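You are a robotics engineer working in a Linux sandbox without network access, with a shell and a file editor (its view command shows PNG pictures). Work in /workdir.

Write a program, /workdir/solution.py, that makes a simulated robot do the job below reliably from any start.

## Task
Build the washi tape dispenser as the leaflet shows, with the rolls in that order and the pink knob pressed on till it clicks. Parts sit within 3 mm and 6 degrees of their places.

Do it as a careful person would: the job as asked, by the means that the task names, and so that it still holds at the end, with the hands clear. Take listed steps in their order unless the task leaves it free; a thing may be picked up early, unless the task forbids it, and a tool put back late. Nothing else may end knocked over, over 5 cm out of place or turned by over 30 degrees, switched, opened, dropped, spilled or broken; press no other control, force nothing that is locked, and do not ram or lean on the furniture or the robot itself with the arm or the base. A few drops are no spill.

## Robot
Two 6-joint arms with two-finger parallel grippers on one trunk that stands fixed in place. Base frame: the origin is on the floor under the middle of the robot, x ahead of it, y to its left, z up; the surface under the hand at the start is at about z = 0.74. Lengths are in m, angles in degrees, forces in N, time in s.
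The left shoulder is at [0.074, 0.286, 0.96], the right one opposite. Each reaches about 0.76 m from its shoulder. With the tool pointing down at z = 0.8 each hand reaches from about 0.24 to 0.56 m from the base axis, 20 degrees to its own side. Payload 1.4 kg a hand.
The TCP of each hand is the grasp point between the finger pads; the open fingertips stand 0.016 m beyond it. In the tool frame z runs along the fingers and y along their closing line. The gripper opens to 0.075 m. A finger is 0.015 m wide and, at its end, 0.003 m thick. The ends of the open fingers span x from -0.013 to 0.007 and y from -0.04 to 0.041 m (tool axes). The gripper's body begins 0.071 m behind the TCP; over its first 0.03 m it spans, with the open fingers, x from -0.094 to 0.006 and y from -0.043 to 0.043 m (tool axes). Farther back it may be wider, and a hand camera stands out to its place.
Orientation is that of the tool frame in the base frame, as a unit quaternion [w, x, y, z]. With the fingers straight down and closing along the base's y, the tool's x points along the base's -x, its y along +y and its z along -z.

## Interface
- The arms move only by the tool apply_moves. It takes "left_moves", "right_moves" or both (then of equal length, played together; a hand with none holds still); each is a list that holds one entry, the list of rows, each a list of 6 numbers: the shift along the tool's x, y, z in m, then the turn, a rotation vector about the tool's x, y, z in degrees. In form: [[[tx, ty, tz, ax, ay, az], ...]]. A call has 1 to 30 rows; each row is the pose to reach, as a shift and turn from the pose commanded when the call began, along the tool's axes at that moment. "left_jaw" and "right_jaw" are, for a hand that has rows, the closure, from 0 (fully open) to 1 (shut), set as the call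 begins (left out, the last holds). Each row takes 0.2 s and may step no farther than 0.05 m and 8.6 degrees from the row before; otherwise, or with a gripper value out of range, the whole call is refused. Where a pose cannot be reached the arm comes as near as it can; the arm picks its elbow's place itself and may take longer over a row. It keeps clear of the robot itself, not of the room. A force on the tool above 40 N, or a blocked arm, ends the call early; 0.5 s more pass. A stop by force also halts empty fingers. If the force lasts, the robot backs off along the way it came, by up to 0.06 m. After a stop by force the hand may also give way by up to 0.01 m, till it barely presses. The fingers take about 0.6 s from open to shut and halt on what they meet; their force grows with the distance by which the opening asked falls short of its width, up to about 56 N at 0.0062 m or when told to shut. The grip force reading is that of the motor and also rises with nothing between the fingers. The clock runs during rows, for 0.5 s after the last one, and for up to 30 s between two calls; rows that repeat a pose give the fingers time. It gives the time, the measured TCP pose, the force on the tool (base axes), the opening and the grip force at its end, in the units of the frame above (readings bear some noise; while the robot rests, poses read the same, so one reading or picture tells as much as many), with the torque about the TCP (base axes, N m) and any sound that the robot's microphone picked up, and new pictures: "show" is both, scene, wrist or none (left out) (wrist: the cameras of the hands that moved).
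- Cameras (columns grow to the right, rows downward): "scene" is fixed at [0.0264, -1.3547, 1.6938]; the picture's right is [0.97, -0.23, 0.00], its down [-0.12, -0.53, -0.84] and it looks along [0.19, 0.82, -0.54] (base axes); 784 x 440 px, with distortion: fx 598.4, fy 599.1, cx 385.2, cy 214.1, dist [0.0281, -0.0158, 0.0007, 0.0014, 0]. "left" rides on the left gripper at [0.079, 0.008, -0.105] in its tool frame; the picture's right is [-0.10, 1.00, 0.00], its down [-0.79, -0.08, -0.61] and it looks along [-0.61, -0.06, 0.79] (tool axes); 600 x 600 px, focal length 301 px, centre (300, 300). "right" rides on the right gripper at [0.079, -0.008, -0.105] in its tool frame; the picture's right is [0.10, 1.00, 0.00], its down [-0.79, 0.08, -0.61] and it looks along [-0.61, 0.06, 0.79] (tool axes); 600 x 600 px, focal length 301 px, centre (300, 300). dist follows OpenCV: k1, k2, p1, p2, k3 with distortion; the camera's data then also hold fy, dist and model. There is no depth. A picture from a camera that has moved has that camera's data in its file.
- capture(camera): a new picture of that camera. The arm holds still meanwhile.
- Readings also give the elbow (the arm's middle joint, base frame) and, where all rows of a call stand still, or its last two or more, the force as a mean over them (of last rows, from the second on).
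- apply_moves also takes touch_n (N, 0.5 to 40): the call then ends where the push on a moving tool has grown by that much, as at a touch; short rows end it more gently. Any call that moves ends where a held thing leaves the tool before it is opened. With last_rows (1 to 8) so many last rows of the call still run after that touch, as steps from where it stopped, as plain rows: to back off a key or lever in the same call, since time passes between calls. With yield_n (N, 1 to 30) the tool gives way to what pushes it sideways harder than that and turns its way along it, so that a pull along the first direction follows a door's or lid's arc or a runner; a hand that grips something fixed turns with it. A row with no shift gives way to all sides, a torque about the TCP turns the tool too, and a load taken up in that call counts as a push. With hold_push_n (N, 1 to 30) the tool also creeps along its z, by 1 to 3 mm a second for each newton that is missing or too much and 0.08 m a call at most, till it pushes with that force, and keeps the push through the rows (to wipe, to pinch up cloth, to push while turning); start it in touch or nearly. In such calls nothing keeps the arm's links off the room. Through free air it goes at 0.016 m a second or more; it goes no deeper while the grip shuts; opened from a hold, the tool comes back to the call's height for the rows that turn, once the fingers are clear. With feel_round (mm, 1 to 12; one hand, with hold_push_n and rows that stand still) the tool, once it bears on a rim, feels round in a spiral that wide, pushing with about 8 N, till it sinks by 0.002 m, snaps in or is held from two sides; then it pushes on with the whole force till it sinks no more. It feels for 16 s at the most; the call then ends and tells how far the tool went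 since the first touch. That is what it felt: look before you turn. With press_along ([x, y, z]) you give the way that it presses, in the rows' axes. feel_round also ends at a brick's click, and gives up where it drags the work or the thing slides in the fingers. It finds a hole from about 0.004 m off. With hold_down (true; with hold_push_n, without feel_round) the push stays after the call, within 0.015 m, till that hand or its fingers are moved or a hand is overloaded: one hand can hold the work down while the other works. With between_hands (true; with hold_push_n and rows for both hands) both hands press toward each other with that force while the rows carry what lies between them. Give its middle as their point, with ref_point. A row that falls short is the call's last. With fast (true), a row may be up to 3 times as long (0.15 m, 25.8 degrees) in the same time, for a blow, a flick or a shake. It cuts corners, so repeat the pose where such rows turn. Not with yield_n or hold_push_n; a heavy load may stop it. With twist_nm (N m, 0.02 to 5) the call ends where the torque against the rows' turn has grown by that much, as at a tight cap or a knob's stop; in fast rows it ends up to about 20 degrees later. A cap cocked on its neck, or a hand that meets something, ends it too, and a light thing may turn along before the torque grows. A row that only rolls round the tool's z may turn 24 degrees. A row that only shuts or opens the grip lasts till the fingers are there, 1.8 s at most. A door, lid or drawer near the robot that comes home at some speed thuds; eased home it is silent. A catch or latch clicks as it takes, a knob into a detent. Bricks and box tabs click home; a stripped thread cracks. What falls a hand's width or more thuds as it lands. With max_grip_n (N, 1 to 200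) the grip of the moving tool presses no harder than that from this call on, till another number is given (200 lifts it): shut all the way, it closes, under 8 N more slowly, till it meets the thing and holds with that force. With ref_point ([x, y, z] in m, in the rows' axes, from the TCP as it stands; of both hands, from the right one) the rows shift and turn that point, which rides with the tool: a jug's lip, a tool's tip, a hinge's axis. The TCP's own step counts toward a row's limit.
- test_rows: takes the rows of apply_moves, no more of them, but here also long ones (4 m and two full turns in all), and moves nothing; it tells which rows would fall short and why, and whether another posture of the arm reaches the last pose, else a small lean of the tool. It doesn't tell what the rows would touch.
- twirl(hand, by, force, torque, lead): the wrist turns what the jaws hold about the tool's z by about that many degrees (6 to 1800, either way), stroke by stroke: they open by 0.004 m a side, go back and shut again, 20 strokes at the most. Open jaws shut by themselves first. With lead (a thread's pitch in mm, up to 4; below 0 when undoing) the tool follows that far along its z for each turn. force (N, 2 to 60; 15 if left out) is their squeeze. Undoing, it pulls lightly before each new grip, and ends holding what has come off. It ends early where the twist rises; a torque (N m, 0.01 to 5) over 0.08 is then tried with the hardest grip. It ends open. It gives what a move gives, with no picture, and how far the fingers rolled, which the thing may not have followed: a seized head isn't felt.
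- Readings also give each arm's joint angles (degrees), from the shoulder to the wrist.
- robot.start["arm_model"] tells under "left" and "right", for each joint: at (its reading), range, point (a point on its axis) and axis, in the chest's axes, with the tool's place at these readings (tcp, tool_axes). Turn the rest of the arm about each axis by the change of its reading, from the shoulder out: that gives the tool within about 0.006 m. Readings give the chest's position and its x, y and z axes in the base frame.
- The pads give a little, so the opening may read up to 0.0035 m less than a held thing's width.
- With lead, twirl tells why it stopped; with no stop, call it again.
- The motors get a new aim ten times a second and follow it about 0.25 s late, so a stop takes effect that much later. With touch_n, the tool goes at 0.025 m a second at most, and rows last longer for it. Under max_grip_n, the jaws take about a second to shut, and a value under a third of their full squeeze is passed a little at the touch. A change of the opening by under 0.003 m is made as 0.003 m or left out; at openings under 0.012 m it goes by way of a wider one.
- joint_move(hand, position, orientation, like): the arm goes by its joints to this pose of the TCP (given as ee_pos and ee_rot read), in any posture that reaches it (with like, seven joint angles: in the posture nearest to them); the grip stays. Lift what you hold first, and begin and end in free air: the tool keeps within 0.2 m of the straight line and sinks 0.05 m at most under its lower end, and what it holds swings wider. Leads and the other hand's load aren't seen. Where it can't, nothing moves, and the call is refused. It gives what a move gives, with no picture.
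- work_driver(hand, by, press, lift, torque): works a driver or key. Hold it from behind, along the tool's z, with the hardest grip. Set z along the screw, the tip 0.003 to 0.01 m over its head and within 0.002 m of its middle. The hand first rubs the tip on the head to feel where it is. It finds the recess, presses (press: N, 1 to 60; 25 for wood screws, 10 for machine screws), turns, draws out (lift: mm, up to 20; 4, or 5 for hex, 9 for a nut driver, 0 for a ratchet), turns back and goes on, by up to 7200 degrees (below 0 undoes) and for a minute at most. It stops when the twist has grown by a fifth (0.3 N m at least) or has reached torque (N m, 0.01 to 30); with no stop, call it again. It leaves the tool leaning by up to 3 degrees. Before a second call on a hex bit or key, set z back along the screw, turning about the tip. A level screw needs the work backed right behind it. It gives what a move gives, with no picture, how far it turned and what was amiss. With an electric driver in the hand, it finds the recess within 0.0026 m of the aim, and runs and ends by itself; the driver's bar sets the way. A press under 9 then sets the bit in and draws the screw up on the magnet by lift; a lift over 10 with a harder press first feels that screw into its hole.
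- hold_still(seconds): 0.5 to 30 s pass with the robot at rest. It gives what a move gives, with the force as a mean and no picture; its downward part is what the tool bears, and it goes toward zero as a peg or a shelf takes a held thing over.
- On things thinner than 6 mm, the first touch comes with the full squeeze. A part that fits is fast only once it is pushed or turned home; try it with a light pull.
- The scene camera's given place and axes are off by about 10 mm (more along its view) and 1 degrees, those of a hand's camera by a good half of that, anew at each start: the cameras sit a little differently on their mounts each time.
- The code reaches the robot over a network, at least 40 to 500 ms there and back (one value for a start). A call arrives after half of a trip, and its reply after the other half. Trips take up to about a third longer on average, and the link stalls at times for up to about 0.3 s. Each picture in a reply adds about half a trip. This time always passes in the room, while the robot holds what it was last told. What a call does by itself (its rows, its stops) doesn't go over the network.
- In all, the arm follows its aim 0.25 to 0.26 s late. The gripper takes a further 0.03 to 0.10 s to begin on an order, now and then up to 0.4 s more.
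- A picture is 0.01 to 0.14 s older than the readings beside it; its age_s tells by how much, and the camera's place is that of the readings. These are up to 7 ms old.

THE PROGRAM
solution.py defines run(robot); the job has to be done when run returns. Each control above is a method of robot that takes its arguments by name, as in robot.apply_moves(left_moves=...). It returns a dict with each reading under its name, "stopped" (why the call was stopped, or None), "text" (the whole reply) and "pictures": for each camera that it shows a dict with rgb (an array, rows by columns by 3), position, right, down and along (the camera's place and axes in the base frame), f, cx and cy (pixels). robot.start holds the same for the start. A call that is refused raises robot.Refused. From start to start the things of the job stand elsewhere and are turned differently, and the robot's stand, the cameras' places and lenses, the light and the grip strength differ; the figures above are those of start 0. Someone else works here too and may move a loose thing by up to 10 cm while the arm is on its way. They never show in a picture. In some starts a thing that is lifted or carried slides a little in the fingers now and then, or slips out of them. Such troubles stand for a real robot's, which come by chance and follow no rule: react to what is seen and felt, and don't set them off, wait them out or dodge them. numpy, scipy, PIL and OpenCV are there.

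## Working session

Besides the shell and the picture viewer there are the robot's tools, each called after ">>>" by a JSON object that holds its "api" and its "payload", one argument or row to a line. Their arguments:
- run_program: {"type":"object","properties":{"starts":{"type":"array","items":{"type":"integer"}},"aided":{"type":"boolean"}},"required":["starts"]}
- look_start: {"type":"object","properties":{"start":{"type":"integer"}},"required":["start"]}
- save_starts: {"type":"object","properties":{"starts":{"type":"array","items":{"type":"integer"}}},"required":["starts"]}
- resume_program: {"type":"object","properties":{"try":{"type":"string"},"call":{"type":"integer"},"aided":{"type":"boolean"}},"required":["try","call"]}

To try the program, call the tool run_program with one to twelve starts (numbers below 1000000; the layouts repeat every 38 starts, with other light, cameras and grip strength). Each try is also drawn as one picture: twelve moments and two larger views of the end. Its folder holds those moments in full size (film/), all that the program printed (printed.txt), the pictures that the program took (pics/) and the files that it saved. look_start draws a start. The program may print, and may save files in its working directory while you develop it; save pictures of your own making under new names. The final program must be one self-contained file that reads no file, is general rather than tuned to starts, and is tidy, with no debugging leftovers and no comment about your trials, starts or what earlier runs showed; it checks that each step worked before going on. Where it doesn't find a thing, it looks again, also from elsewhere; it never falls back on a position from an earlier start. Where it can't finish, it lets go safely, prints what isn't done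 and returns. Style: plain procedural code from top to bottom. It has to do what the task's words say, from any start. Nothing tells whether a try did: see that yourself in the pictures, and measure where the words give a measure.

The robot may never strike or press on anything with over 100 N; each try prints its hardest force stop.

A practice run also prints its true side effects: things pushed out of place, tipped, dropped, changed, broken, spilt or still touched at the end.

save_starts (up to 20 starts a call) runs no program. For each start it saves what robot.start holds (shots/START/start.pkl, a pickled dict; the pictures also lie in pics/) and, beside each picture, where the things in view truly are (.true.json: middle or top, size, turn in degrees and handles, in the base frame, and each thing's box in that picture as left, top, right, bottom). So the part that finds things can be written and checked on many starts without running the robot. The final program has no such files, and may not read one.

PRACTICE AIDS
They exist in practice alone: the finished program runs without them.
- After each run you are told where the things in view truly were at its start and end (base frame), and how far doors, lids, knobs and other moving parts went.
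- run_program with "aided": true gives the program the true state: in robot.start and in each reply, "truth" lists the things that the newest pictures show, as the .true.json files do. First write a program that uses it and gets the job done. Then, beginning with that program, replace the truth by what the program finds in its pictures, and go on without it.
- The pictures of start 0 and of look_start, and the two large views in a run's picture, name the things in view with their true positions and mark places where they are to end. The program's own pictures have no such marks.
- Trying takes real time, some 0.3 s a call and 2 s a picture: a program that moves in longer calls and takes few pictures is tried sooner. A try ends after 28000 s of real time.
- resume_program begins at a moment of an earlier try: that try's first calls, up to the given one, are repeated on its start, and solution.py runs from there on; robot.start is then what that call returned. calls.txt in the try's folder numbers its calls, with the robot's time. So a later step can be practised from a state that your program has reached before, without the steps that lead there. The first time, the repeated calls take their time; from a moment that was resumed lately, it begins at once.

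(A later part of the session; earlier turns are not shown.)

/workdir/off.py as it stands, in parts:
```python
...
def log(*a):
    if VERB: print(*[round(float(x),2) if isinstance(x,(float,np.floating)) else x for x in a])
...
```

View /workdir/v/a.jpg

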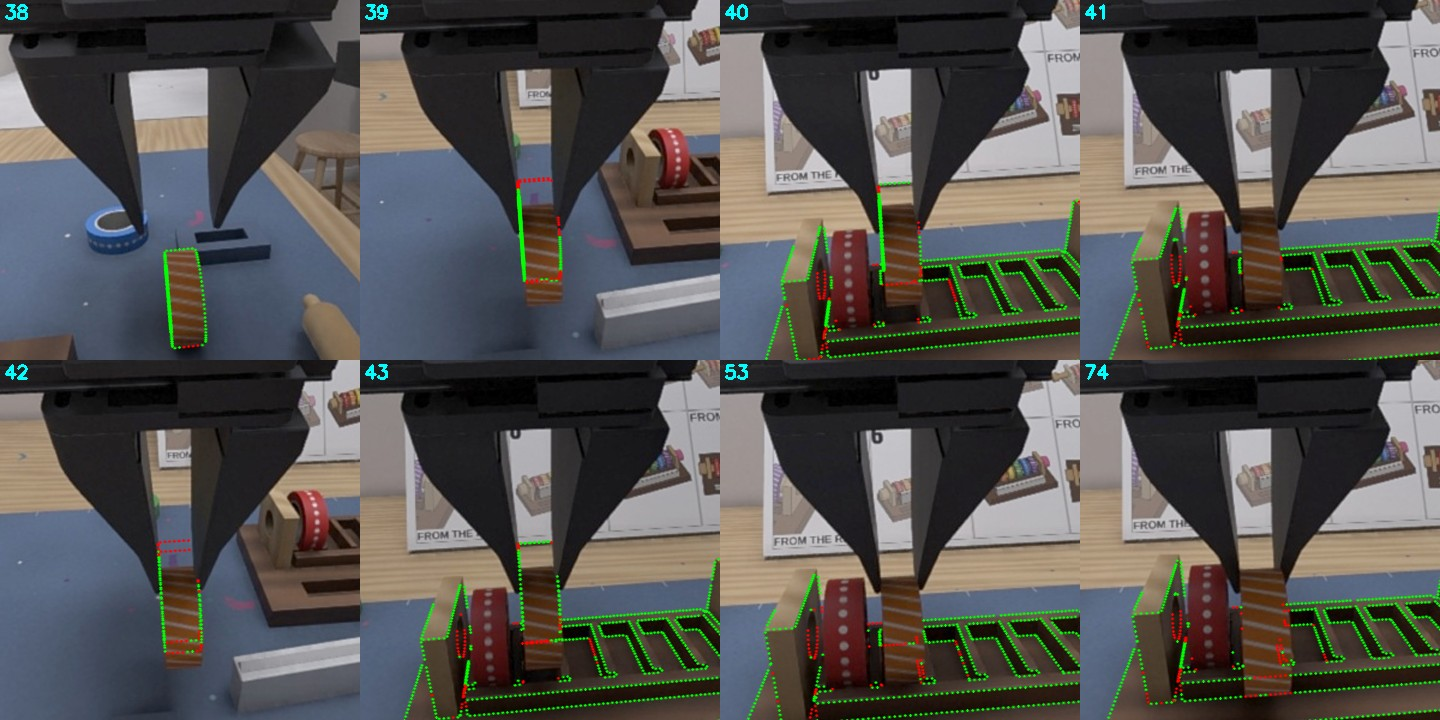

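View /workdir/v/m.jpg

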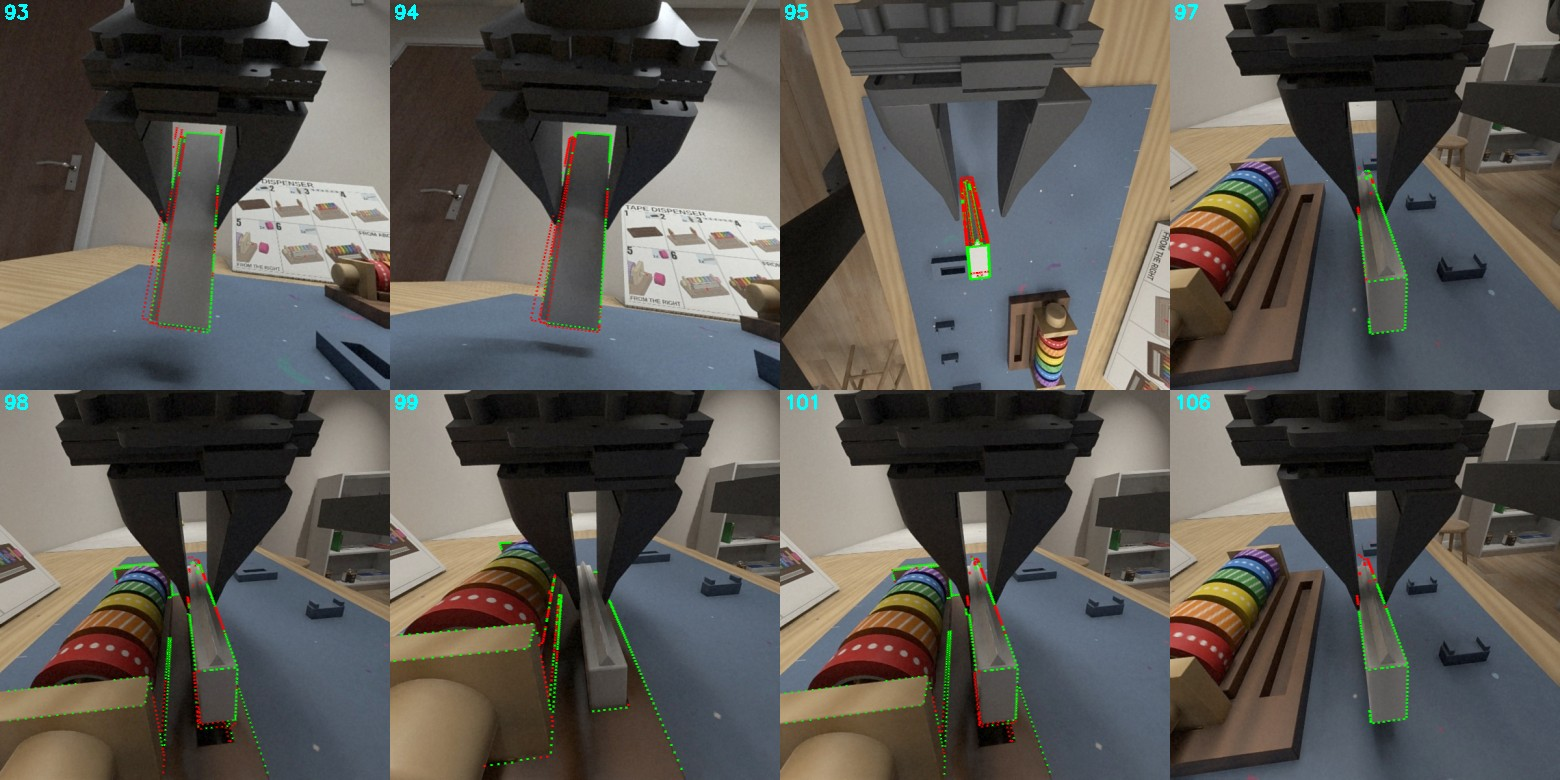

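```bash
cd /workdir && cat src/e_vision.py
```

```text
# ---------------------------------------------------------------- seeing

def view_from(picture, hand):
    arm = arms[hand]
    image = cv2.GaussianBlur(picture["rgb"].astype(np.float32), (0, 0), 0.6)
    return dict(image=image, f=picture["f"], centre=np.array([picture["cx"], picture["cy"]]) - 0.5, hand=hand,
                q=arm["q"], width=arm["width"], camera=tool(hand) @ arm["mount"])


def snap(robot, hand):
    """A view from the hand's camera, taken with the arm at rest."""
    for _ in range(4):
        before = arms[hand]["motors"]
        reply = send(robot, hand, [arms[hand]["aim"]], rest=0, show="wrist")
        if abs(arms[hand]["motors"] - before).max() < 0.4 * DEG:
            break
        log("still moving", (arms[hand]["motors"] - before) / DEG)
    return log_view(view_from(reply["pictures"][hand], hand))


def pixels(view, points):
    """Pixels of points given in the camera's frame."""
    return points[..., :2] / np.maximum(points[..., 2:], MM) * view["f"] + view["centre"]


def rays_through(view, uv):
    rays = np.c_[(uv - view["centre"]) / view["f"], np.ones(len(uv))] @ view["camera"][:3, :3].T
    return rays / np.linalg.norm(rays, axis=1, keepdims=True)


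def in_picture(view, uv, border=0):
    return ((uv >= border) & (uv <= np.array(view["image"].shape[1::-1]) - 1 - border)).all(-1)


def sample(image, uv):
    uv = np.clip(np.rint(uv), 0, np.array(image.shape[1::-1]) - 1).astype(int)
    return image[uv[..., 1], uv[..., 0]]


def surroundings(view, *without):
    """What else the view shows: the room, the camera's own hand and the other arm."""
    hand = view["hand"]
    other = arms[OTHER[hand]]
    own = hand_scene(tool_at(hand, view["q"]), view["width"])[:2] + [(PALM[:1], tool_at(hand, view["q"]))]
    return [item for item in room(*without) if item[0] is not LEAFLET_ROOM] + own + hand_scene(tool(OTHER[hand]), other["width"])


def edges(view, solids, T, others, gap=2 * MM):
    """Points on the edges that should show, their normals in the picture and the step of log colour across them."""
    X, eye = inv(view["camera"]) @ T, view["camera"][:3, 3]
    points, tangents = outline(solids, gap, inv(X)[:3, 3])
    seen = carry(X, points)
    uv = pixels(view, seen)
    along = pixels(view, carry(X, points + 0.1 * MM * tangents)) - uv
    length = np.linalg.norm(along, axis=1)
    spaced = np.diff(np.floor(np.cumsum(np.minimum(length * gap / (0.1 * MM) / 2, 1)) + 0.5), prepend=0) > 0
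    keep = spaced & (seen[:, 2] > 0.03) & in_picture(view, uv, 4) & (length * seen[:, 2] > 0.02 * MM * view["f"])
    points, seen, uv, normals = points[keep], seen[keep], uv[keep], along[keep, ::-1] * [-1, 1] / length[keep, None]
    scene = [(solids, T)] + others
    keep = cast(scene, eye, rays_through(view, uv))[0] > np.linalg.norm(seen, axis=1) - MM
    points, uv, normals = points[keep], uv[keep], normals[keep]
    beside = uv + np.array([-3, -0.75, 0.75, 3])[:, None, None] * normals
    rays = rays_through(view, beside.reshape(-1, 2))
    depth, colour, owner = cast(scene, eye, rays)
    x, y, z = carry(inv(tool_at(view["hand"], view["q"])), eye + rays * np.minimum(depth, 1)[:, None]).T
    colour -= 1.3 * ((owner == 0) & (view["width"] < 0.02) & (abs(y) < 0.01) & (abs(x + 0.04) < 0.03) & (abs(z) < 0.025))[:, None]
    steps = np.diff(colour.reshape(4, -1, 3), axis=0)
    size = np.linalg.norm(steps, axis=2)
    keep = (size[1] > 0.25) & (size[[0, 2]].max(0) < 0.5 * size[1]) & (owner.reshape(4, -1)[1:3] == 0).any(0)
    return points[keep], normals[keep], steps[1, keep]


def edge_hits(view, uv, normals, steps, reach):
    """Along each normal: where the picture has steps of the expected kind, and how strong they are."""
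    offsets = np.arange(-reach - 1, reach + 2.0)
    profile = 0
    for aside in (-1.5, 0, 1.5):
        line = (uv + aside * normals[:, ::-1] * [1, -1])[:, None] + offsets[:, None] * normals[:, None]
        profile += cv2.remap(view["image"], line.astype(np.float32), None, cv2.INTER_LINEAR, borderMode=cv2.BORDER_REPLICATE) / 3
    level = cv2.blur(profile, (9, 1), borderType=cv2.BORDER_REPLICATE)[:, 1:-1] if reach > 5 else profile.mean(1, keepdims=True)
    change = (profile[:, 2:] - profile[:, :-2]) / (level + 8)
    wanted = steps - 0.8 * steps.mean(1, keepdims=True)
    wanted /= np.linalg.norm(wanted, axis=1, keepdims=True)
    size = np.linalg.norm(change, axis=2)
    strength = np.sqrt(np.maximum(np.einsum("nlc,nc->nl", change, wanted), 0) * size)
    a, b, c = strength[:, :-2], strength[:, 1:-1], strength[:, 2:]
    peak = (b > a) & (b >= c) & (b > 0.06) & (b > 0.45 * size[:, 1:-1])
    return (offsets[2:-2] + peak * 0.5 * (a - c) / np.minimum(a - 2 * b + c, -1e-6),
            np.minimum(peak * b / (0.35 * np.linalg.norm(steps, axis=1, keepdims=True)), 1))


def fit(view, solids, expected, others, spread, axes=np.eye(4), reaches=(14, 6, 3), start=None):
    """Moves a model onto its edges in the picture. The spread (mm, degrees) about the expected pose is along the axes.

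    Returns the pose and the share of its edges that were found.
    """
    turned = np.kron(np.eye(2), axes[:3, :3].T @ expected[:3, :3])
    prior = turned.T @ np.diag((np.array(spread) * ([MM] * 3 + [DEG] * 3)) ** -2.0) @ turned
    T = expected if start is None else start
    to_camera = inv(view["camera"])
    for reach in reaches:
        points, normals, steps = edges(view, solids, T, others)
        if len(points) < 10:
            return expected, 0.0
        uv = pixels(view, carry(to_camera @ T, points))
        places, strengths = edge_hits(view, uv, normals, steps, reach)
        each = np.arange(len(points))
        for width in np.geomspace(0.7 * reach, max(1, reach / 6), 6):
            X = to_camera @ T
            seen = carry(X, points)
            misses = places - ((pixels(view, seen) - uv) * normals).sum(1, keepdims=True)
            scores = strengths / (1 + (misses / width) ** 2) ** 2
            best = scores.argmax(1)
            miss, weight = misses[each, best], scores[each, best] / width**2
            pull = np.c_[normals, -(normals * seen[:, :2]).sum(1) / seen[:, 2]] * view["f"] / seen[:, 2:] @ X[:3, :3]
            J = np.c_[pull, np.cross(points, pull)]
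            T = T @ pose(np.linalg.solve(J.T @ (J * weight[:, None]) + prior, J.T @ (weight * miss) - prior @ unpose(inv(expected) @ T)))
    good = (abs(miss) < 1.2) & (strengths[each, best] > 0.2)
    log_fit(view, T, points, good)
    return T, float(good.mean())


def edge_scores(view, solids, T, candidates, others):
    """For many poses near T, how well the model's edges lie on the picture's."""
    level = np.log(cv2.GaussianBlur(view["image"], (0, 0), 2.4) + 10)
    slopes = np.stack([cv2.Sobel(level, -1, 1, 0), cv2.Sobel(level, -1, 0, 1)], -1).reshape(*level.shape[:2], 6) / 8
    points, normals, steps = edges(view, solids, T, others, 5 * MM)
    wanted = (steps[:, :, None] * normals[:, None]).reshape(-1, 6) / np.linalg.norm(steps, axis=1, keepdims=True)
    return np.concatenate([np.clip((sample(slopes, pixels(view, carry(batch, points))) * wanted).sum(2), 0, 0.07).sum(1)
                           for batch in np.array_split(inv(view["camera"]) @ candidates, len(candidates) // 500 + 1)])


def best_of(view, solids, T, candidates, others):
    scores = edge_scores(view, solids, T, candidates, others)
    return candidates[scores.argmax()] if scores.any() else T


def levels(view):
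    """The picture's log colours, with its colour cast taken out by the board's known colour."""
    if "levels" not in view:
        level = np.log(view["image"] + 5)
        uv = np.mgrid[10:600:20, 10:600:20].reshape(2, -1).T
        bare = abs(cast(surroundings(view), view["camera"][:3, 3], rays_through(view, uv))[1] - np.log(SLATE)).max(1) < 0.01
        if bare.sum() > 40:
            off = np.median(sample(level, uv[bare]) - np.log(np.array(SLATE) + 5), 0)
            level -= np.clip(off - off.mean(), -0.1, 0.1).astype(np.float32)
        view["levels"] = level
    return view["levels"]


def likeness(view, colour, shade=0.0):
    """For each pixel, from 0 to 1, how well it suits this colour; shade lets darker pixels pass."""
    if (colour, shade) not in view:
        own = np.log(np.array(colour, np.float32) + 5)
        strength = np.linalg.norm(own - own.mean())
        hue = (own - own.mean()) / strength
        difference = levels(view) - own
        brightness = difference.mean(2)
        along, across = difference @ hue, difference @ np.cross(hue, np.ones(3, np.float32) / 3**0.5)
        tint = (along / max(0.16, 0.42 * strength)) ** 2 + (across / 0.17) ** 2
        darkest = {WHITE: -0.85, WOOD: -1.6}.get(colour, -1.3) - shade
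        view[colour, shade] = (brightness > darkest) * (brightness < (0.3 if colour == WALNUT else 0.6)) / (1 + tint**3)
    return view[colour, shade]


def coloured(view, what, T, others):
    """The share of the thing that is in sight, and how well that part has its colour."""
    uv = pixels(view, carry(inv(view["camera"]) @ T, what["inner"][:150]))
    rays = rays_through(view, uv)
    _, colour, owner = cast([(what["solids"], T)] + others, view["camera"][:3, 3], rays)
    tint = colour - np.log(what["colour"])
    seen = in_picture(view, uv) & (owner == 0)
    own = seen & (np.ptp(tint, axis=1) < 0.01)
    if own.sum() < 6:
        return seen.mean(), 0.0
    return seen.mean(), np.average(sample(likeness(view, what["colour"], 0.6), uv[own]), weights=np.exp(3 * tint[own, 0]))


def guesses(view, what, rest, yaws, count):
    """Scores and poses, best first, at which the outline of a resting thing would enclose its colour in the picture."""
    match, eye = likeness(view, what["colour"]), view["camera"][:3, 3]
    size = what["inner"].std(0).max()
    stride = 3 if size < 0.04 else 4
    near = cv2.blur(match, (9, 9)) > 0.2
    if what["hollow"]:
        near = cv2.morphologyEx(near.astype(np.uint8), cv2.MORPH_CLOSE, np.ones((91, 91), np.uint8)) > 0
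    uv = np.argwhere(cv2.dilate(near.astype(np.uint8), np.ones((11, 11), np.uint8))[::stride, ::stride])[:, ::-1] * stride
    rays = rays_through(view, uv)
    rays = rays[rays[:, 2] < -0.25]
    spots = eye + rays * ((rest[2, 3] - eye[2]) / rays[:, 2:])
    spots += rays * (-BOARD_THICKNESS / rays[:, 2] * ~on_board(spots, 8 * MM))[:, None]
    spots = spots[may_lie(what, spots, eye)]
    spots = spots[::len(spots) // 4000 + 1]
    heights = what["inner"] @ rest[2, :3]
    probes = what["inner"][heights > (np.percentile(heights, 75) if what["hollow"] or what["colour"] == WHITE else -1)][:60]
    around = np.array([np.cos(np.arange(16) * np.pi / 8), np.sin(np.arange(16) * np.pi / 8)])
    corners = np.vstack([body["corners"] for body in what["solids"]])
    to_camera, found, chosen = inv(view["camera"]), [], []
    centres = carry(to_camera, spots)[:, None]
    for turned in rz(yaws) @ rest:
        R = to_camera[:3, :3] @ turned[:3, :3]
        score = sample(match, pixels(view, centres + probes @ R.T)).mean(1)
        likely = np.flatnonzero(score > 0.4)
        rim = pixels(view, centres[likely] + corners @ R.T)
        ring = np.take_along_axis(rim, (rim @ around).argmax(1)[..., None], 1) + 3.5 * around.T
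        score = score[likely] - 0.8 * np.where(in_picture(view, ring), sample(match, ring), 0.5).mean(1)
        found += [(score[k], shift(*(spots[likely[k]] - turned[:3, 3])) @ turned) for k in np.argsort(-score)[:30]]
    for score, T in sorted(found, key=lambda item: -item[0]):
        if score > 0.35 and len(chosen) < count and all(np.linalg.norm((T - U)[:3, 3]) > 2 * size for _, U in chosen):
            chosen.append((score, T))
    return chosen


def on_board(spots, margin=0.0):
    """Whether these points are over the board; all are, as long as its place is not known."""
    boards = [T for solids, T in fixtures if solids is BOARD]
    return outside(BOARD[0], carry(inv(boards[0]), spots) * [1, 1, 0] - [0, 0, 7 * MM]) < margin if boards else spots[:, 0] > 0


def may_lie(what, spots, eye):
    """Whether a thing may be seen at these points: not behind the leaflet, and on the board if it looks like the table."""
    x, y = spots[:, 0], spots[:, 1]
    if what is BASE:
        return (x > 0.3) & (x < 0.72) & (abs(y) < 0.35)
    if what["colour"] == WOOD:
        return on_board(spots, 5 * MM)
    far = np.linalg.norm(spots - eye, axis=1)
    hidden = cast([item for item in fixtures if item[0] is LEAFLET_ROOM], eye, (spots - eye) / far[:, None])[0] < far
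    return (x > 0.15) & (x < 0.85) & (abs(y) < 0.7) & ~hidden


def turned_round(view, name, T):
    """The knob and the lying bar look much the same either way round. Returns the other way's pose if that is the true one."""
    X = inv(view["camera"]) @ T
    eye, t = inv(X)[:3, 3], np.arange(24) * 15 * DEG
    if name == "knob" and abs(eye[1]) > 0.25 * np.linalg.norm(eye):
        rings = [np.c_[r * np.cos(t), np.full(24, 8.75 * np.sign(eye[1])), r * np.sin(t)] * MM for r in (1.5, 8)]
        middle, around = [np.median(sample(view["image"], pixels(view, carry(X, ring))).sum(1)) for ring in rings]
        if (middle < 0.78 * around) == (eye[1] < 0):
            return T @ rz(180)
    if name == "bar" and T[2, 2] < 0.7:
        (_, share), (other, other_share) = [fit(view, LYING_BAR, U, surroundings(view, name), (2, 2, 1, 2, 2, 2), reaches=(5, 3))
                                            for U in (T, T @ shift(z=5.5 * MM) @ rx(180))]
        log("ridge", share, other_share)
        if other_share > share + 0.08:
            return other
    return None
```

```bash
cd /workdir && cat src/f_survey.py
```

```text
# ---------------------------------------------------------------- calibration
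# The readings are off by joint offsets, a shifted foot and a shifted camera. The open fingers in the picture tell
# where the camera sits, and pictures of the dispenser's base from several sides tell the rest.

def begin(robot):
    start = robot.start
    for hand in HANDS:
        axes, picture = start["arm_model"][hand]["point"], start["pictures"][hand]
        foot = shift(*(np.array(start["chest position"]) + [axes[0][0], axes[0][1], axes[1][2]]))
        mount = inv(read_pose(start, hand)) @ read_camera(picture)
        arms[hand] = dict(foot=foot, true_foot=foot, offsets=np.zeros(6), mount=mount, given_mount=mount, q=np.zeros(6),
                          park=angles(inv(foot) @ shift(0.28, 0.47 * SIDE[hand], 0.97) @ DOWN), views=[])
    note(start)
    kinds = {"base": BASE, "dowel": DOWEL, "left cheek": CHEEK, "right cheek": CHEEK, "bar": BAR, "knob": KNOB, **ROLLS}
    things.update({name: dict(kind=what, on=None, pose=None, last=shift(0.4, 0, BOARD_TOP), tried=[]) for name, what in kinds.items()})
    fixtures[:] = [(PLATFORM, shift(z=arms["left"]["foot"][2, 3])), (TABLE, shift(0.6, 0, BOARD_TOP))]
    for hand in HANDS:
        take_aim(robot, hand)


def place_base(T):
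    things["base"].update(pose=T, seen=True)
    fixtures[2:] = [(BOARD, T)] + [(LEAFLET_ROOM, T @ shift(0.145, y, -BOARD_THICKNESS)) for y in (-0.2, 0.2)]


def rough_base(view, expected):
    """The base's pose in a view whose camera may be some degrees off."""
    X = inv(view["camera"]) @ expected
    sight = X[:3, 3] / np.linalg.norm(X[:3, 3])
    grid = np.arange(-0.17, 0.171, 0.012)
    turns = products(products(turn(0, grid), turn(1, grid)), np.array([pose(np.r_[0, 0, 0, sight * a * DEG]) for a in (-7, -3.5, 0, 3.5, 7)]))
    others = surroundings(view, "base")[-6:]
    T = best_of(view, BASE["solids"], expected, view["camera"] @ turns @ X, [(BOARD, expected)] + others)
    found = []
    for pockets in (0, 1, -1):
        start = T @ shift(y=pockets * POCKET_PITCH)
        found.append(fit(view, BASE["solids"], expected, [(BOARD, start)] + others, (20, 20, 20, 6, 6, 6), reaches=(16, 10, 6, 3, 3), start=start))
        if found[-1][1] > 0.93:
            break
    return max(found, key=lambda item: item[1])


def look_from(robot, hand, T):
    """The view from a tool pose, or None if the arm does not get there."""
    try:
        travel(robot, hand, T)
    except Failed:
        return None
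    return snap(robot, hand)


def find_base(robot, hand):
    for x, y, pitch in ((0.38, 0.06, 18), (0.46, 0.0, 25), (0.36, 0.2, 15), (0.3, -0.03, 10)):
        view = look_from(robot, hand, shift(x, y * SIDE[hand], 0.98) @ ry(-pitch) @ DOWN)
        if view is None:
            continue
        found = [rough_base(view, T) for _, T in guesses(view, BASE, shift(z=BOARD_TOP), range(-10, 11, 5), 2)]
        T, share = max(found, key=lambda item: item[1], default=(None, 0))
        log("first base view", share)
        if share > 0.8:
            arms[hand]["views"].append(dict(view, base=inv(view["camera"]) @ T))
            return T
    raise Failed("the dispenser's base is not in sight")


def base_views(hand, count):
    """Tool poses that show the base, as unlike each other as the arm allows."""
    turns = products(products(rz(np.arange(-100, 101, 20)), ry(-np.arange(-10, 51, 15))), rx([-25, 0, 25]) @ DOWN)
    tools = shift(*things["base"]["pose"][:3, 3]) @ products(turns, shift(x=[-0.015, -0.03], z=[-0.12, -0.19]))
    q = angles_for(hand, tools)
    q = q[(leeway(hand, q) > 8) & (tools[:, 2, 3] > BOARD_TOP + 0.10)]
    q = q[arm_clearance(hand, q, FULL_OPENING, obstacles(hand)) > 0.025]
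    chosen = [arms[hand]["q"]]
    for _ in range(count):
        chosen.append(q[np.linalg.norm((q[:, None] - chosen) * [2, 1, 1, 1, 1.5, 0.7], axis=2).min(1).argmax()])
    return tool_at(hand, np.array(sorted(chosen[1:], key=lambda q: q[5])))


def calibrate_mount(hand, views):
    """The camera's place on the hand, from the fingers' outline in the mean of some views."""
    arm = arms[hand]
    view = dict(views[0], image=np.mean([view["image"] for view in views], 0), camera=arm["given_mount"])
    shapes = [[hull(body["corners"] / MM + [0, s * view["width"] / 2 / MM, 0]) for body in FINGERS[s]] for s in (1, -1)]
    tips, roots = [[solid(shape, BLACK) for finger in shapes for shape in finger[part]] for part in (slice(2), slice(2, 3))]
    across, along = np.arange(-14, 15) * MM, np.arange(-20, 21, 2) * MM
    shifts = view["camera"] @ shift(*np.meshgrid(across, across, along)).reshape(-1, 4, 4) @ inv(view["camera"])
    T = best_of(view, tips, shift(), shifts, [(roots + PALM[:1], shift())])
    T, share = fit(view, tips, shift(), [(roots + PALM[:1], T)], (6, 6, 8, 0.4, 0.4, 0.4), reaches=(5, 3, 3), start=T)
    arm["finger_mount"] = inv(T) @ arm["given_mount"] if share > 0.5 else None
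    log("mount", hand, share, unpose(inv(arm["given_mount"]) @ inv(T) @ arm["given_mount"]) / ([MM] * 3 + [DEG] * 3))


def calibrate():
    """Fits both arms' errors and the base's place to all views of the base."""
    base = things["base"]["pose"]
    scale = np.r_[np.tile([3 * DEG] * 6 + [9 * MM] * 3 + [0.4 * DEG] * 3 + [4 * MM] * 3 + [0.5 * DEG] * 3, 2), 0.1, 0.1, 10 * DEG]
    hands = [hand for hand in HANDS if arms[hand]["views"]]
    angles_seen = {hand: np.array([view["q"] for view in arms[hand]["views"]]) for hand in hands}
    bases_seen = {hand: np.array([view["base"] for view in arms[hand]["views"]]) for hand in hands}

    def adopt(x):
        for hand, errors in zip(HANDS, (x * scale)[:36].reshape(2, 3, 6)):
            arm = arms[hand]
            arm.update(offsets=errors[0], true_foot=arm["foot"] @ pose(errors[1]), mount=arm["given_mount"] @ pose(errors[2]))
        dx, dy, yaw = (x * scale)[36:]
        return shift(base[0, 3] + dx, base[1, 3] + dy, BOARD_TOP) @ turn(2, yaw)

    def misfit(x):
        T, misses = adopt(x), [x]
        for hand in hands:
            arm = arms[hand]
            seen = tool_at(hand, angles_seen[hand]) @ arm["mount"] @ bases_seen[hand]
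            misses.append((unpose(inv(T) @ seen) / ([1.0 * MM] * 3 + [0.3 * DEG] * 3)).ravel())
            if arm.get("finger_mount") is not None:
                misses.append(unpose(inv(arm["mount"]) @ arm["finger_mount"]) / ([0.7 * MM] * 3 + [0.3 * DEG] * 3))
        return np.concatenate(misses)

    result = least_squares(misfit, np.zeros(39), loss="soft_l1", f_scale=2.0, max_nfev=25)
    place_base(adopt(result.x))
    log("calibrated", np.sqrt(np.mean(result.fun[39:] ** 2)), things["base"]["pose"][:3, 3] / MM)


def calibrate_arm(robot, hand):
    arm = arms[hand]
    T = find_base(robot, hand)
    if things["base"]["pose"] is None:
        place_base(shift(T[0, 3], T[1, 3], BOARD_TOP))
    calibrate()
    views = []
    for target in base_views(hand, 6):
        view = look_from(robot, hand, target)
        if view is None:
            continue
        views.append(view)
        T, share = rough_base(view, things["base"]["pose"])
        log("base view", share)
        if share > 0.8:
            arm["views"].append(dict(view, base=inv(view["camera"]) @ T))
            calibrate()
    calibrate_mount(hand, views)
    calibrate()


# ---------------------------------------------------------------- finding the parts

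def measure(view, name, expected, spread, search=False):
    """A thing's pose near where it is expected, or with search farther off, and from 0 to 1 how surely it is there."""
    what, others = things[name]["kind"], surroundings(view, name)
    T, share = fit(view, what["solids"], expected, others, spread, reaches=(8, 5, 3))
    if search and share < 0.9:
        far, far_share = fit(view, what["solids"], expected, others, np.array(spread) * [2, 2, 1, 2.5, 2.5, 2], reaches=(24, 16, 10, 5, 3))
        if far_share > share + 0.04:
            T, share = far, far_share
    in_sight, match = coloured(view, what, T, others)
    log("measure", name, share, in_sight, match, unpose(T @ shift(*-expected[:3, 3]) @ inv(expected @ shift(*-expected[:3, 3])))[3:] / DEG, (T - expected)[:3, 3] / MM)
    return T, share * min(1, match / (0.45 if what["hollow"] else 0.7)) * min(1, in_sight / 0.3)


def sightings(views, name, rests, heights=(0,)):
    """Where the views seem to show a loose part: pairs of sureness and pose, the surest first."""
    what, found = things[name]["kind"], []
    scene = room(name)
    taken = [item for item in scene if any(item[0] is thing["kind"]["solids"] for thing in things.values())]
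    for height in heights:
        for rest, yaws in rests:
            likely = [(score - 0.5 * distance(T, view["camera"]), view, T) for view in views
                      for score, T in guesses(view, what, shift(z=BOARD_TOP + height) @ rest, yaws, 4 if what["colour"] == WOOD else 2)
                      if (clearance(carry(T, what["inner"]), taken) < 0).mean() < 0.3
                      and clearance(carry(T, what["skin"]), scene).min() < 0.022]
            for _, view, T in sorted(likely, key=lambda item: -item[0])[:5]:
                T, sureness = measure(view, name, T, (10, 10, 1, 1, 1, 10))
                if 0.2 < sureness < 0.85:
                    tilted, tilted_sureness = measure(view, name, T, (10, 10, 8, 12, 12, 12))
                    if tilted_sureness > sureness + 0.08:
                        T, sureness = tilted, tilted_sureness - 0.08
                found.append((sureness, T))
                if sureness > 0.85 and len(heights) == 1:
                    return found[-1:]
    log("sightings", name, [(round(s, 2), (T[:3, 3] / MM).round()) for s, T in sorted(found, key=lambda item: -item[0])[:4]])
    return sorted([item for item in found if item[0] > 0.35], key=lambda item: -item[0])


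def overviews(robot, hand):
    """Views of this hand's side of the table."""
    x, y, _ = fixtures[2][1][:3, 3]
    views = [look_from(robot, hand, shift(min(x + ahead, 0.56), y + aside * SIDE[hand], 0.96) @ ry(-pitch) @ DOWN)
             for ahead, aside, pitch in ((-0.17, 0.06, 0), (-0.02, 0.22, 20), (-0.17, 0.28, 0))]
    return [view for view in views if view is not None]


def place_leaflet(views):
    base = where("base")
    places = shift(*np.meshgrid(np.arange(0.13, 0.23, 0.005), np.arange(-0.2, 0.2, 0.01)), -BOARD_THICKNESS)
    candidates = products(base @ places, rz(np.arange(-12, 13, 2)))
    scores = sum(edge_scores(view, LEAFLET, base @ shift(0.18, 0, -BOARD_THICKNESS), candidates, surroundings(view)[:-3]) for view in views)
    fixtures[3:] = [(LEAFLET_ROOM, candidates[np.argmax(scores)])]
    log("leaflet", dp(inv(base) @ fixtures[3][1]))


def survey(robot):
    views = []
    for hand in HANDS:
        park(robot, OTHER[hand])
        calibrate_arm(robot, hand)
        views += overviews(robot, hand)
    for view in views:
        view["camera"] = tool_at(view["hand"], view["q"]) @ arms[view["hand"]]["mount"]
    place_leaflet(views)
    for name, thing in list(things.items())[1:]:
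        thing["pose"] = next((T for sureness, T in sightings(views, name, thing["kind"]["rests"]) if sureness > 0.55), None)
        log("spot", name, None if thing["pose"] is None else thing["pose"][:3, 3] / MM)
    cheeks = [things[hand + " cheek"] for hand in HANDS]
    if all(cheek["pose"] is not None for cheek in cheeks) and cheeks[0]["pose"][1, 3] < cheeks[1]["pose"][1, 3]:
        cheeks[0]["pose"], cheeks[1]["pose"] = cheeks[1]["pose"], cheeks[0]["pose"]
    for name, stand in (("left cheek", CHEEK_HOLDER), ("right cheek", CHEEK_HOLDER), ("dowel", DOWEL_RESTS)):
        if things[name]["pose"] is not None:
            T = where(name)
            fixtures.append((stand, shift(*T[:3, 3]) @ turn(2, np.arctan2(-T[0, 1], T[1, 1]))))
```

```bash
cd /workdir && python3 - <<'E'
import re,glob,collections
d=collections.defaultdict(list)
for f in sorted(glob.glob('runs/0[34]*_start*/log.txt')):
    if not re.search(r'runs/(031|037|040)',f): continue
    for l in open(f):
        m=re.search(r'\] down (\w+ ?\w*?) (-?[\d.]+) \[(.*?)\]',l)
        if m:
            k=m.group(1).split()[-1]; k=k if k in('cheek','bar') else 'roll'
            d[k].append(float(m.group(3).split()[2]))
for k,v in d.items(): print(k,' '.join('%.1f'%x for x in sorted(v)))
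E
cat off.py
```

```text
cheek -1.7 -1.6 -1.4 -1.4 -1.4 -1.4 -1.4 -1.4 -1.3 -1.3 -1.3 -1.3 -1.3 -1.3 -1.2 -1.2 -1.2 -1.2 -1.2 -1.2 -1.2 -1.2 -1.2 -1.1 -1.1 -1.1 -1.1 -1.1 -1.1 -1.0 -1.0 -1.0 -1.0 -0.9 -0.9 -0.9 -0.9 -0.9 -0.9 -0.9 -0.8 -0.8 -0.8 -0.8 -0.7 -0.6 -0.6 -0.6 -0.3 -0.3 -0.3 -0.2 -0.1 -0.0 0.1 0.2 0.4 9.2 9.6 9.9 10.4 10.4 11.4 12.1 13.0
roll -3.2 -2.3 -1.9 -1.8 -1.7 -1.6 -1.6 -1.5 -1.4 -1.3 -1.2 -1.2 -1.1 -1.1 -1.1 -1.0 -1.0 -1.0 -1.0 -1.0 -1.0 -0.9 -0.9 -0.9 -0.9 -0.9 -0.9 -0.9 -0.8 -0.8 -0.8 -0.8 -0.8 -0.8 -0.7 -0.7 -0.7 -0.7 -0.7 -0.7 -0.7 -0.7 -0.6 -0.6 -0.6 -0.6 -0.6 -0.6 -0.6 -0.6 -0.6 -0.5 -0.5 -0.5 -0.5 -0.5 -0.5 -0.5 -0.5 -0.5 -0.5 -0.5 -0.5 -0.5 -0.5 -0.5 -0.4 -0.4 -0.4 -0.4 -0.4 -0.4 -0.4 -0.4 -0.4 -0.4 -0.4 -0.4 -0.4 -0.4 -0.4 -0.4 -0.4 -0.4 -0.3 -0.3 -0.3 -0.3 -0.3 -0.3 -0.3 -0.3 -0.3 -0.3 -0.3 -0.2 -0.2 -0.2 -0.2 -0.2 -0.2 -0.2 -0.2 -0.2 -0.2 -0.2 -0.2 -0.1 -0.1 -0.1 -0.1 -0.1 -0.1 -0.1 -0.1 -0.0 -0.0 -0.0 0.0 0.0 0.1 0.1 0.2 0.2 0.2 0.2 0.2 0.2 0.2 0.2 0.2 0.2 0.3 0.3 0.3 0.4 0.4 0.5 0.5 0.6 0.7 0.8 0.8 0.8 1.2 1.3 1.3 1.5 1.6 1.6 1.7 1.8 2.0 2.2 2.4 2.4 2.4 2.4 2.6 2.7 3.0 3.1 3.1 3.2 3.5 3.6 3.7 4.0 4.1 4.3 4.9 5.3 7.3 7.6 9.1 9.5 9.5 10.5 10.7 11.3 11.3 11.4 12.2 12.2 12.4 14.3 14.9
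bar -1.1 -1.1 -1.0 -0.7 -0.6 -0.6 -0.6 -0.6 -0.5 -0.4 -0.3 -0.2 -0.2 -0.1 -0.0 -0.0 0.3 0.6 0.9 1.3 1.6 1.6 1.9 1.9 2.1 3.0 3.8 4.1 4.5 6.3 6.9 8.1 8.3 8.4 9.2 14.1 14.4 15.7 15.9 16.0 16.1 16.2 16.2 16.2 16.3 16.6
import os,sys
exec(open('/workdir/lib.py').read())
FITS=[]
def log(*a):
    if VERB: print(*[round(float(x),2) if isinstance(x,(float,np.floating)) else x for x in a])
VERB=False
def log_fit(view,T,points,good): FITS.append((view,pixels(view,carry(inv(view['camera'])@T,points)),good))
KINDS={"base": BASE, "dowel": DOWEL, "left cheek": CHEEK, "right cheek": CHEEK, "bar": BAR, "knob": KNOB, **ROLLS}
def load(run,n,state=True):
    s=pickle.load(open(f'/workdir/runs/{run}/v{n:03d}.pkl','rb')); v=s['view']
    v['image']=np.ascontiguousarray(cv2.imread(f'/workdir/runs/{run}/v{n:03d}.jpg')[::-1,::-1,::-1]).astype(np.float32)
    if state:
        things.clear(); things.update({k:dict(dict(on=None,tried=[])|t,kind=KINDS[k]) for k,t in s['things'].items()})
        arms.clear(); arms.update({h:dict(a,views=[]) for h,a in s['arms'].items()})
        fixtures[:]=[(globals()[k],T) for k,T in s['fixtures']]
    return v
def pic(view,sc=1,crop=None,fits=True,im=None):
    im=view['image'] if im is None else im
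    im=(255*(im[::-1,::-1,::-1].clip(0,255)/255.)**0.75).astype(np.uint8); im=cv2.resize(im,None,fx=sc,fy=sc,interpolation=cv2.INTER_CUBIC if sc>1 else cv2.INTER_AREA)
    for v,uv,good in FITS if fits else []:
        if v is view:
            for u,g in zip(uv,good): cv2.circle(im,tuple(((599.5-u)*sc*16-8).astype(int).tolist()),12 if sc>1 else 6,(0,255,0) if g else (0,0,255),-1,cv2.LINE_AA,4)
    if crop: x0,y0,x1,y1=[int(c*sc) for c in crop]; im=im[y0:y1,x0:x1]
    return im
def sheet(ims,cols):
    H=max(i.shape[0] for i in ims); W=max(i.shape[1] for i in ims)
    ims=[cv2.copyMakeBorder(i,0,H-i.shape[0],0,W-i.shape[1],0) for i in ims]
    while len(ims)%cols: ims.append(0*ims[0])
    cv2.imwrite('/workdir/v/m.jpg',np.vstack([np.hstack(ims[i:i+cols]) for i in range(0,len(ims),cols)]),[1,90])

LAY=pickle.load(open('/workdir/layouts.pkl','rb'))
def layout(k):
    load('010_start0',19)
    for a in arms.values(): a.update(true_foot=a['foot'],offsets=np.zeros(6),q=a['park'],width=0.075)
    L=LAY[k]; get=lambda n:[t for t in L if t['name']==n]
    d=get('dowel')[0]['centre']; B=shift(d[0]+.163,d[1],BOARD_TOP); del fixtures[2:]
    for t in things.values(): t.update(on=None,pose=None)
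    place_base(B); fixtures[3:]=[(LEAFLET_ROOM,B@shift(0.16,0,-.006))]
    things['dowel']['pose']=B@shift(-.163,0,.021); fixtures.append((DOWEL_RESTS,where('dowel')))
    for h in HANDS: things[h+' cheek']['pose']=B@shift(-.136,.17*SIDE[h],.033); fixtures.append((CHEEK_HOLDER,where(h+' cheek')))
    def tilt(t): return ry(-t['tilt'])
    for n,t in zip(ROLLS,get('patterned roll')): things[n]['pose']=shift(*t['centre'])@tilt(t)@rx(-90)
    for t in get('end knob'): things['knob']['pose']=shift(*t['centre'][:2],t['centre'][2]+.001)@tilt(t)@rx(-90)
    for t in get('tear bar'): things['bar']['pose']=shift(*t['centre'][:2],t['centre'][2]-.002*(t['tilt']<10))@rz(t['yaw']+90)@ry(t['tilt'])
```

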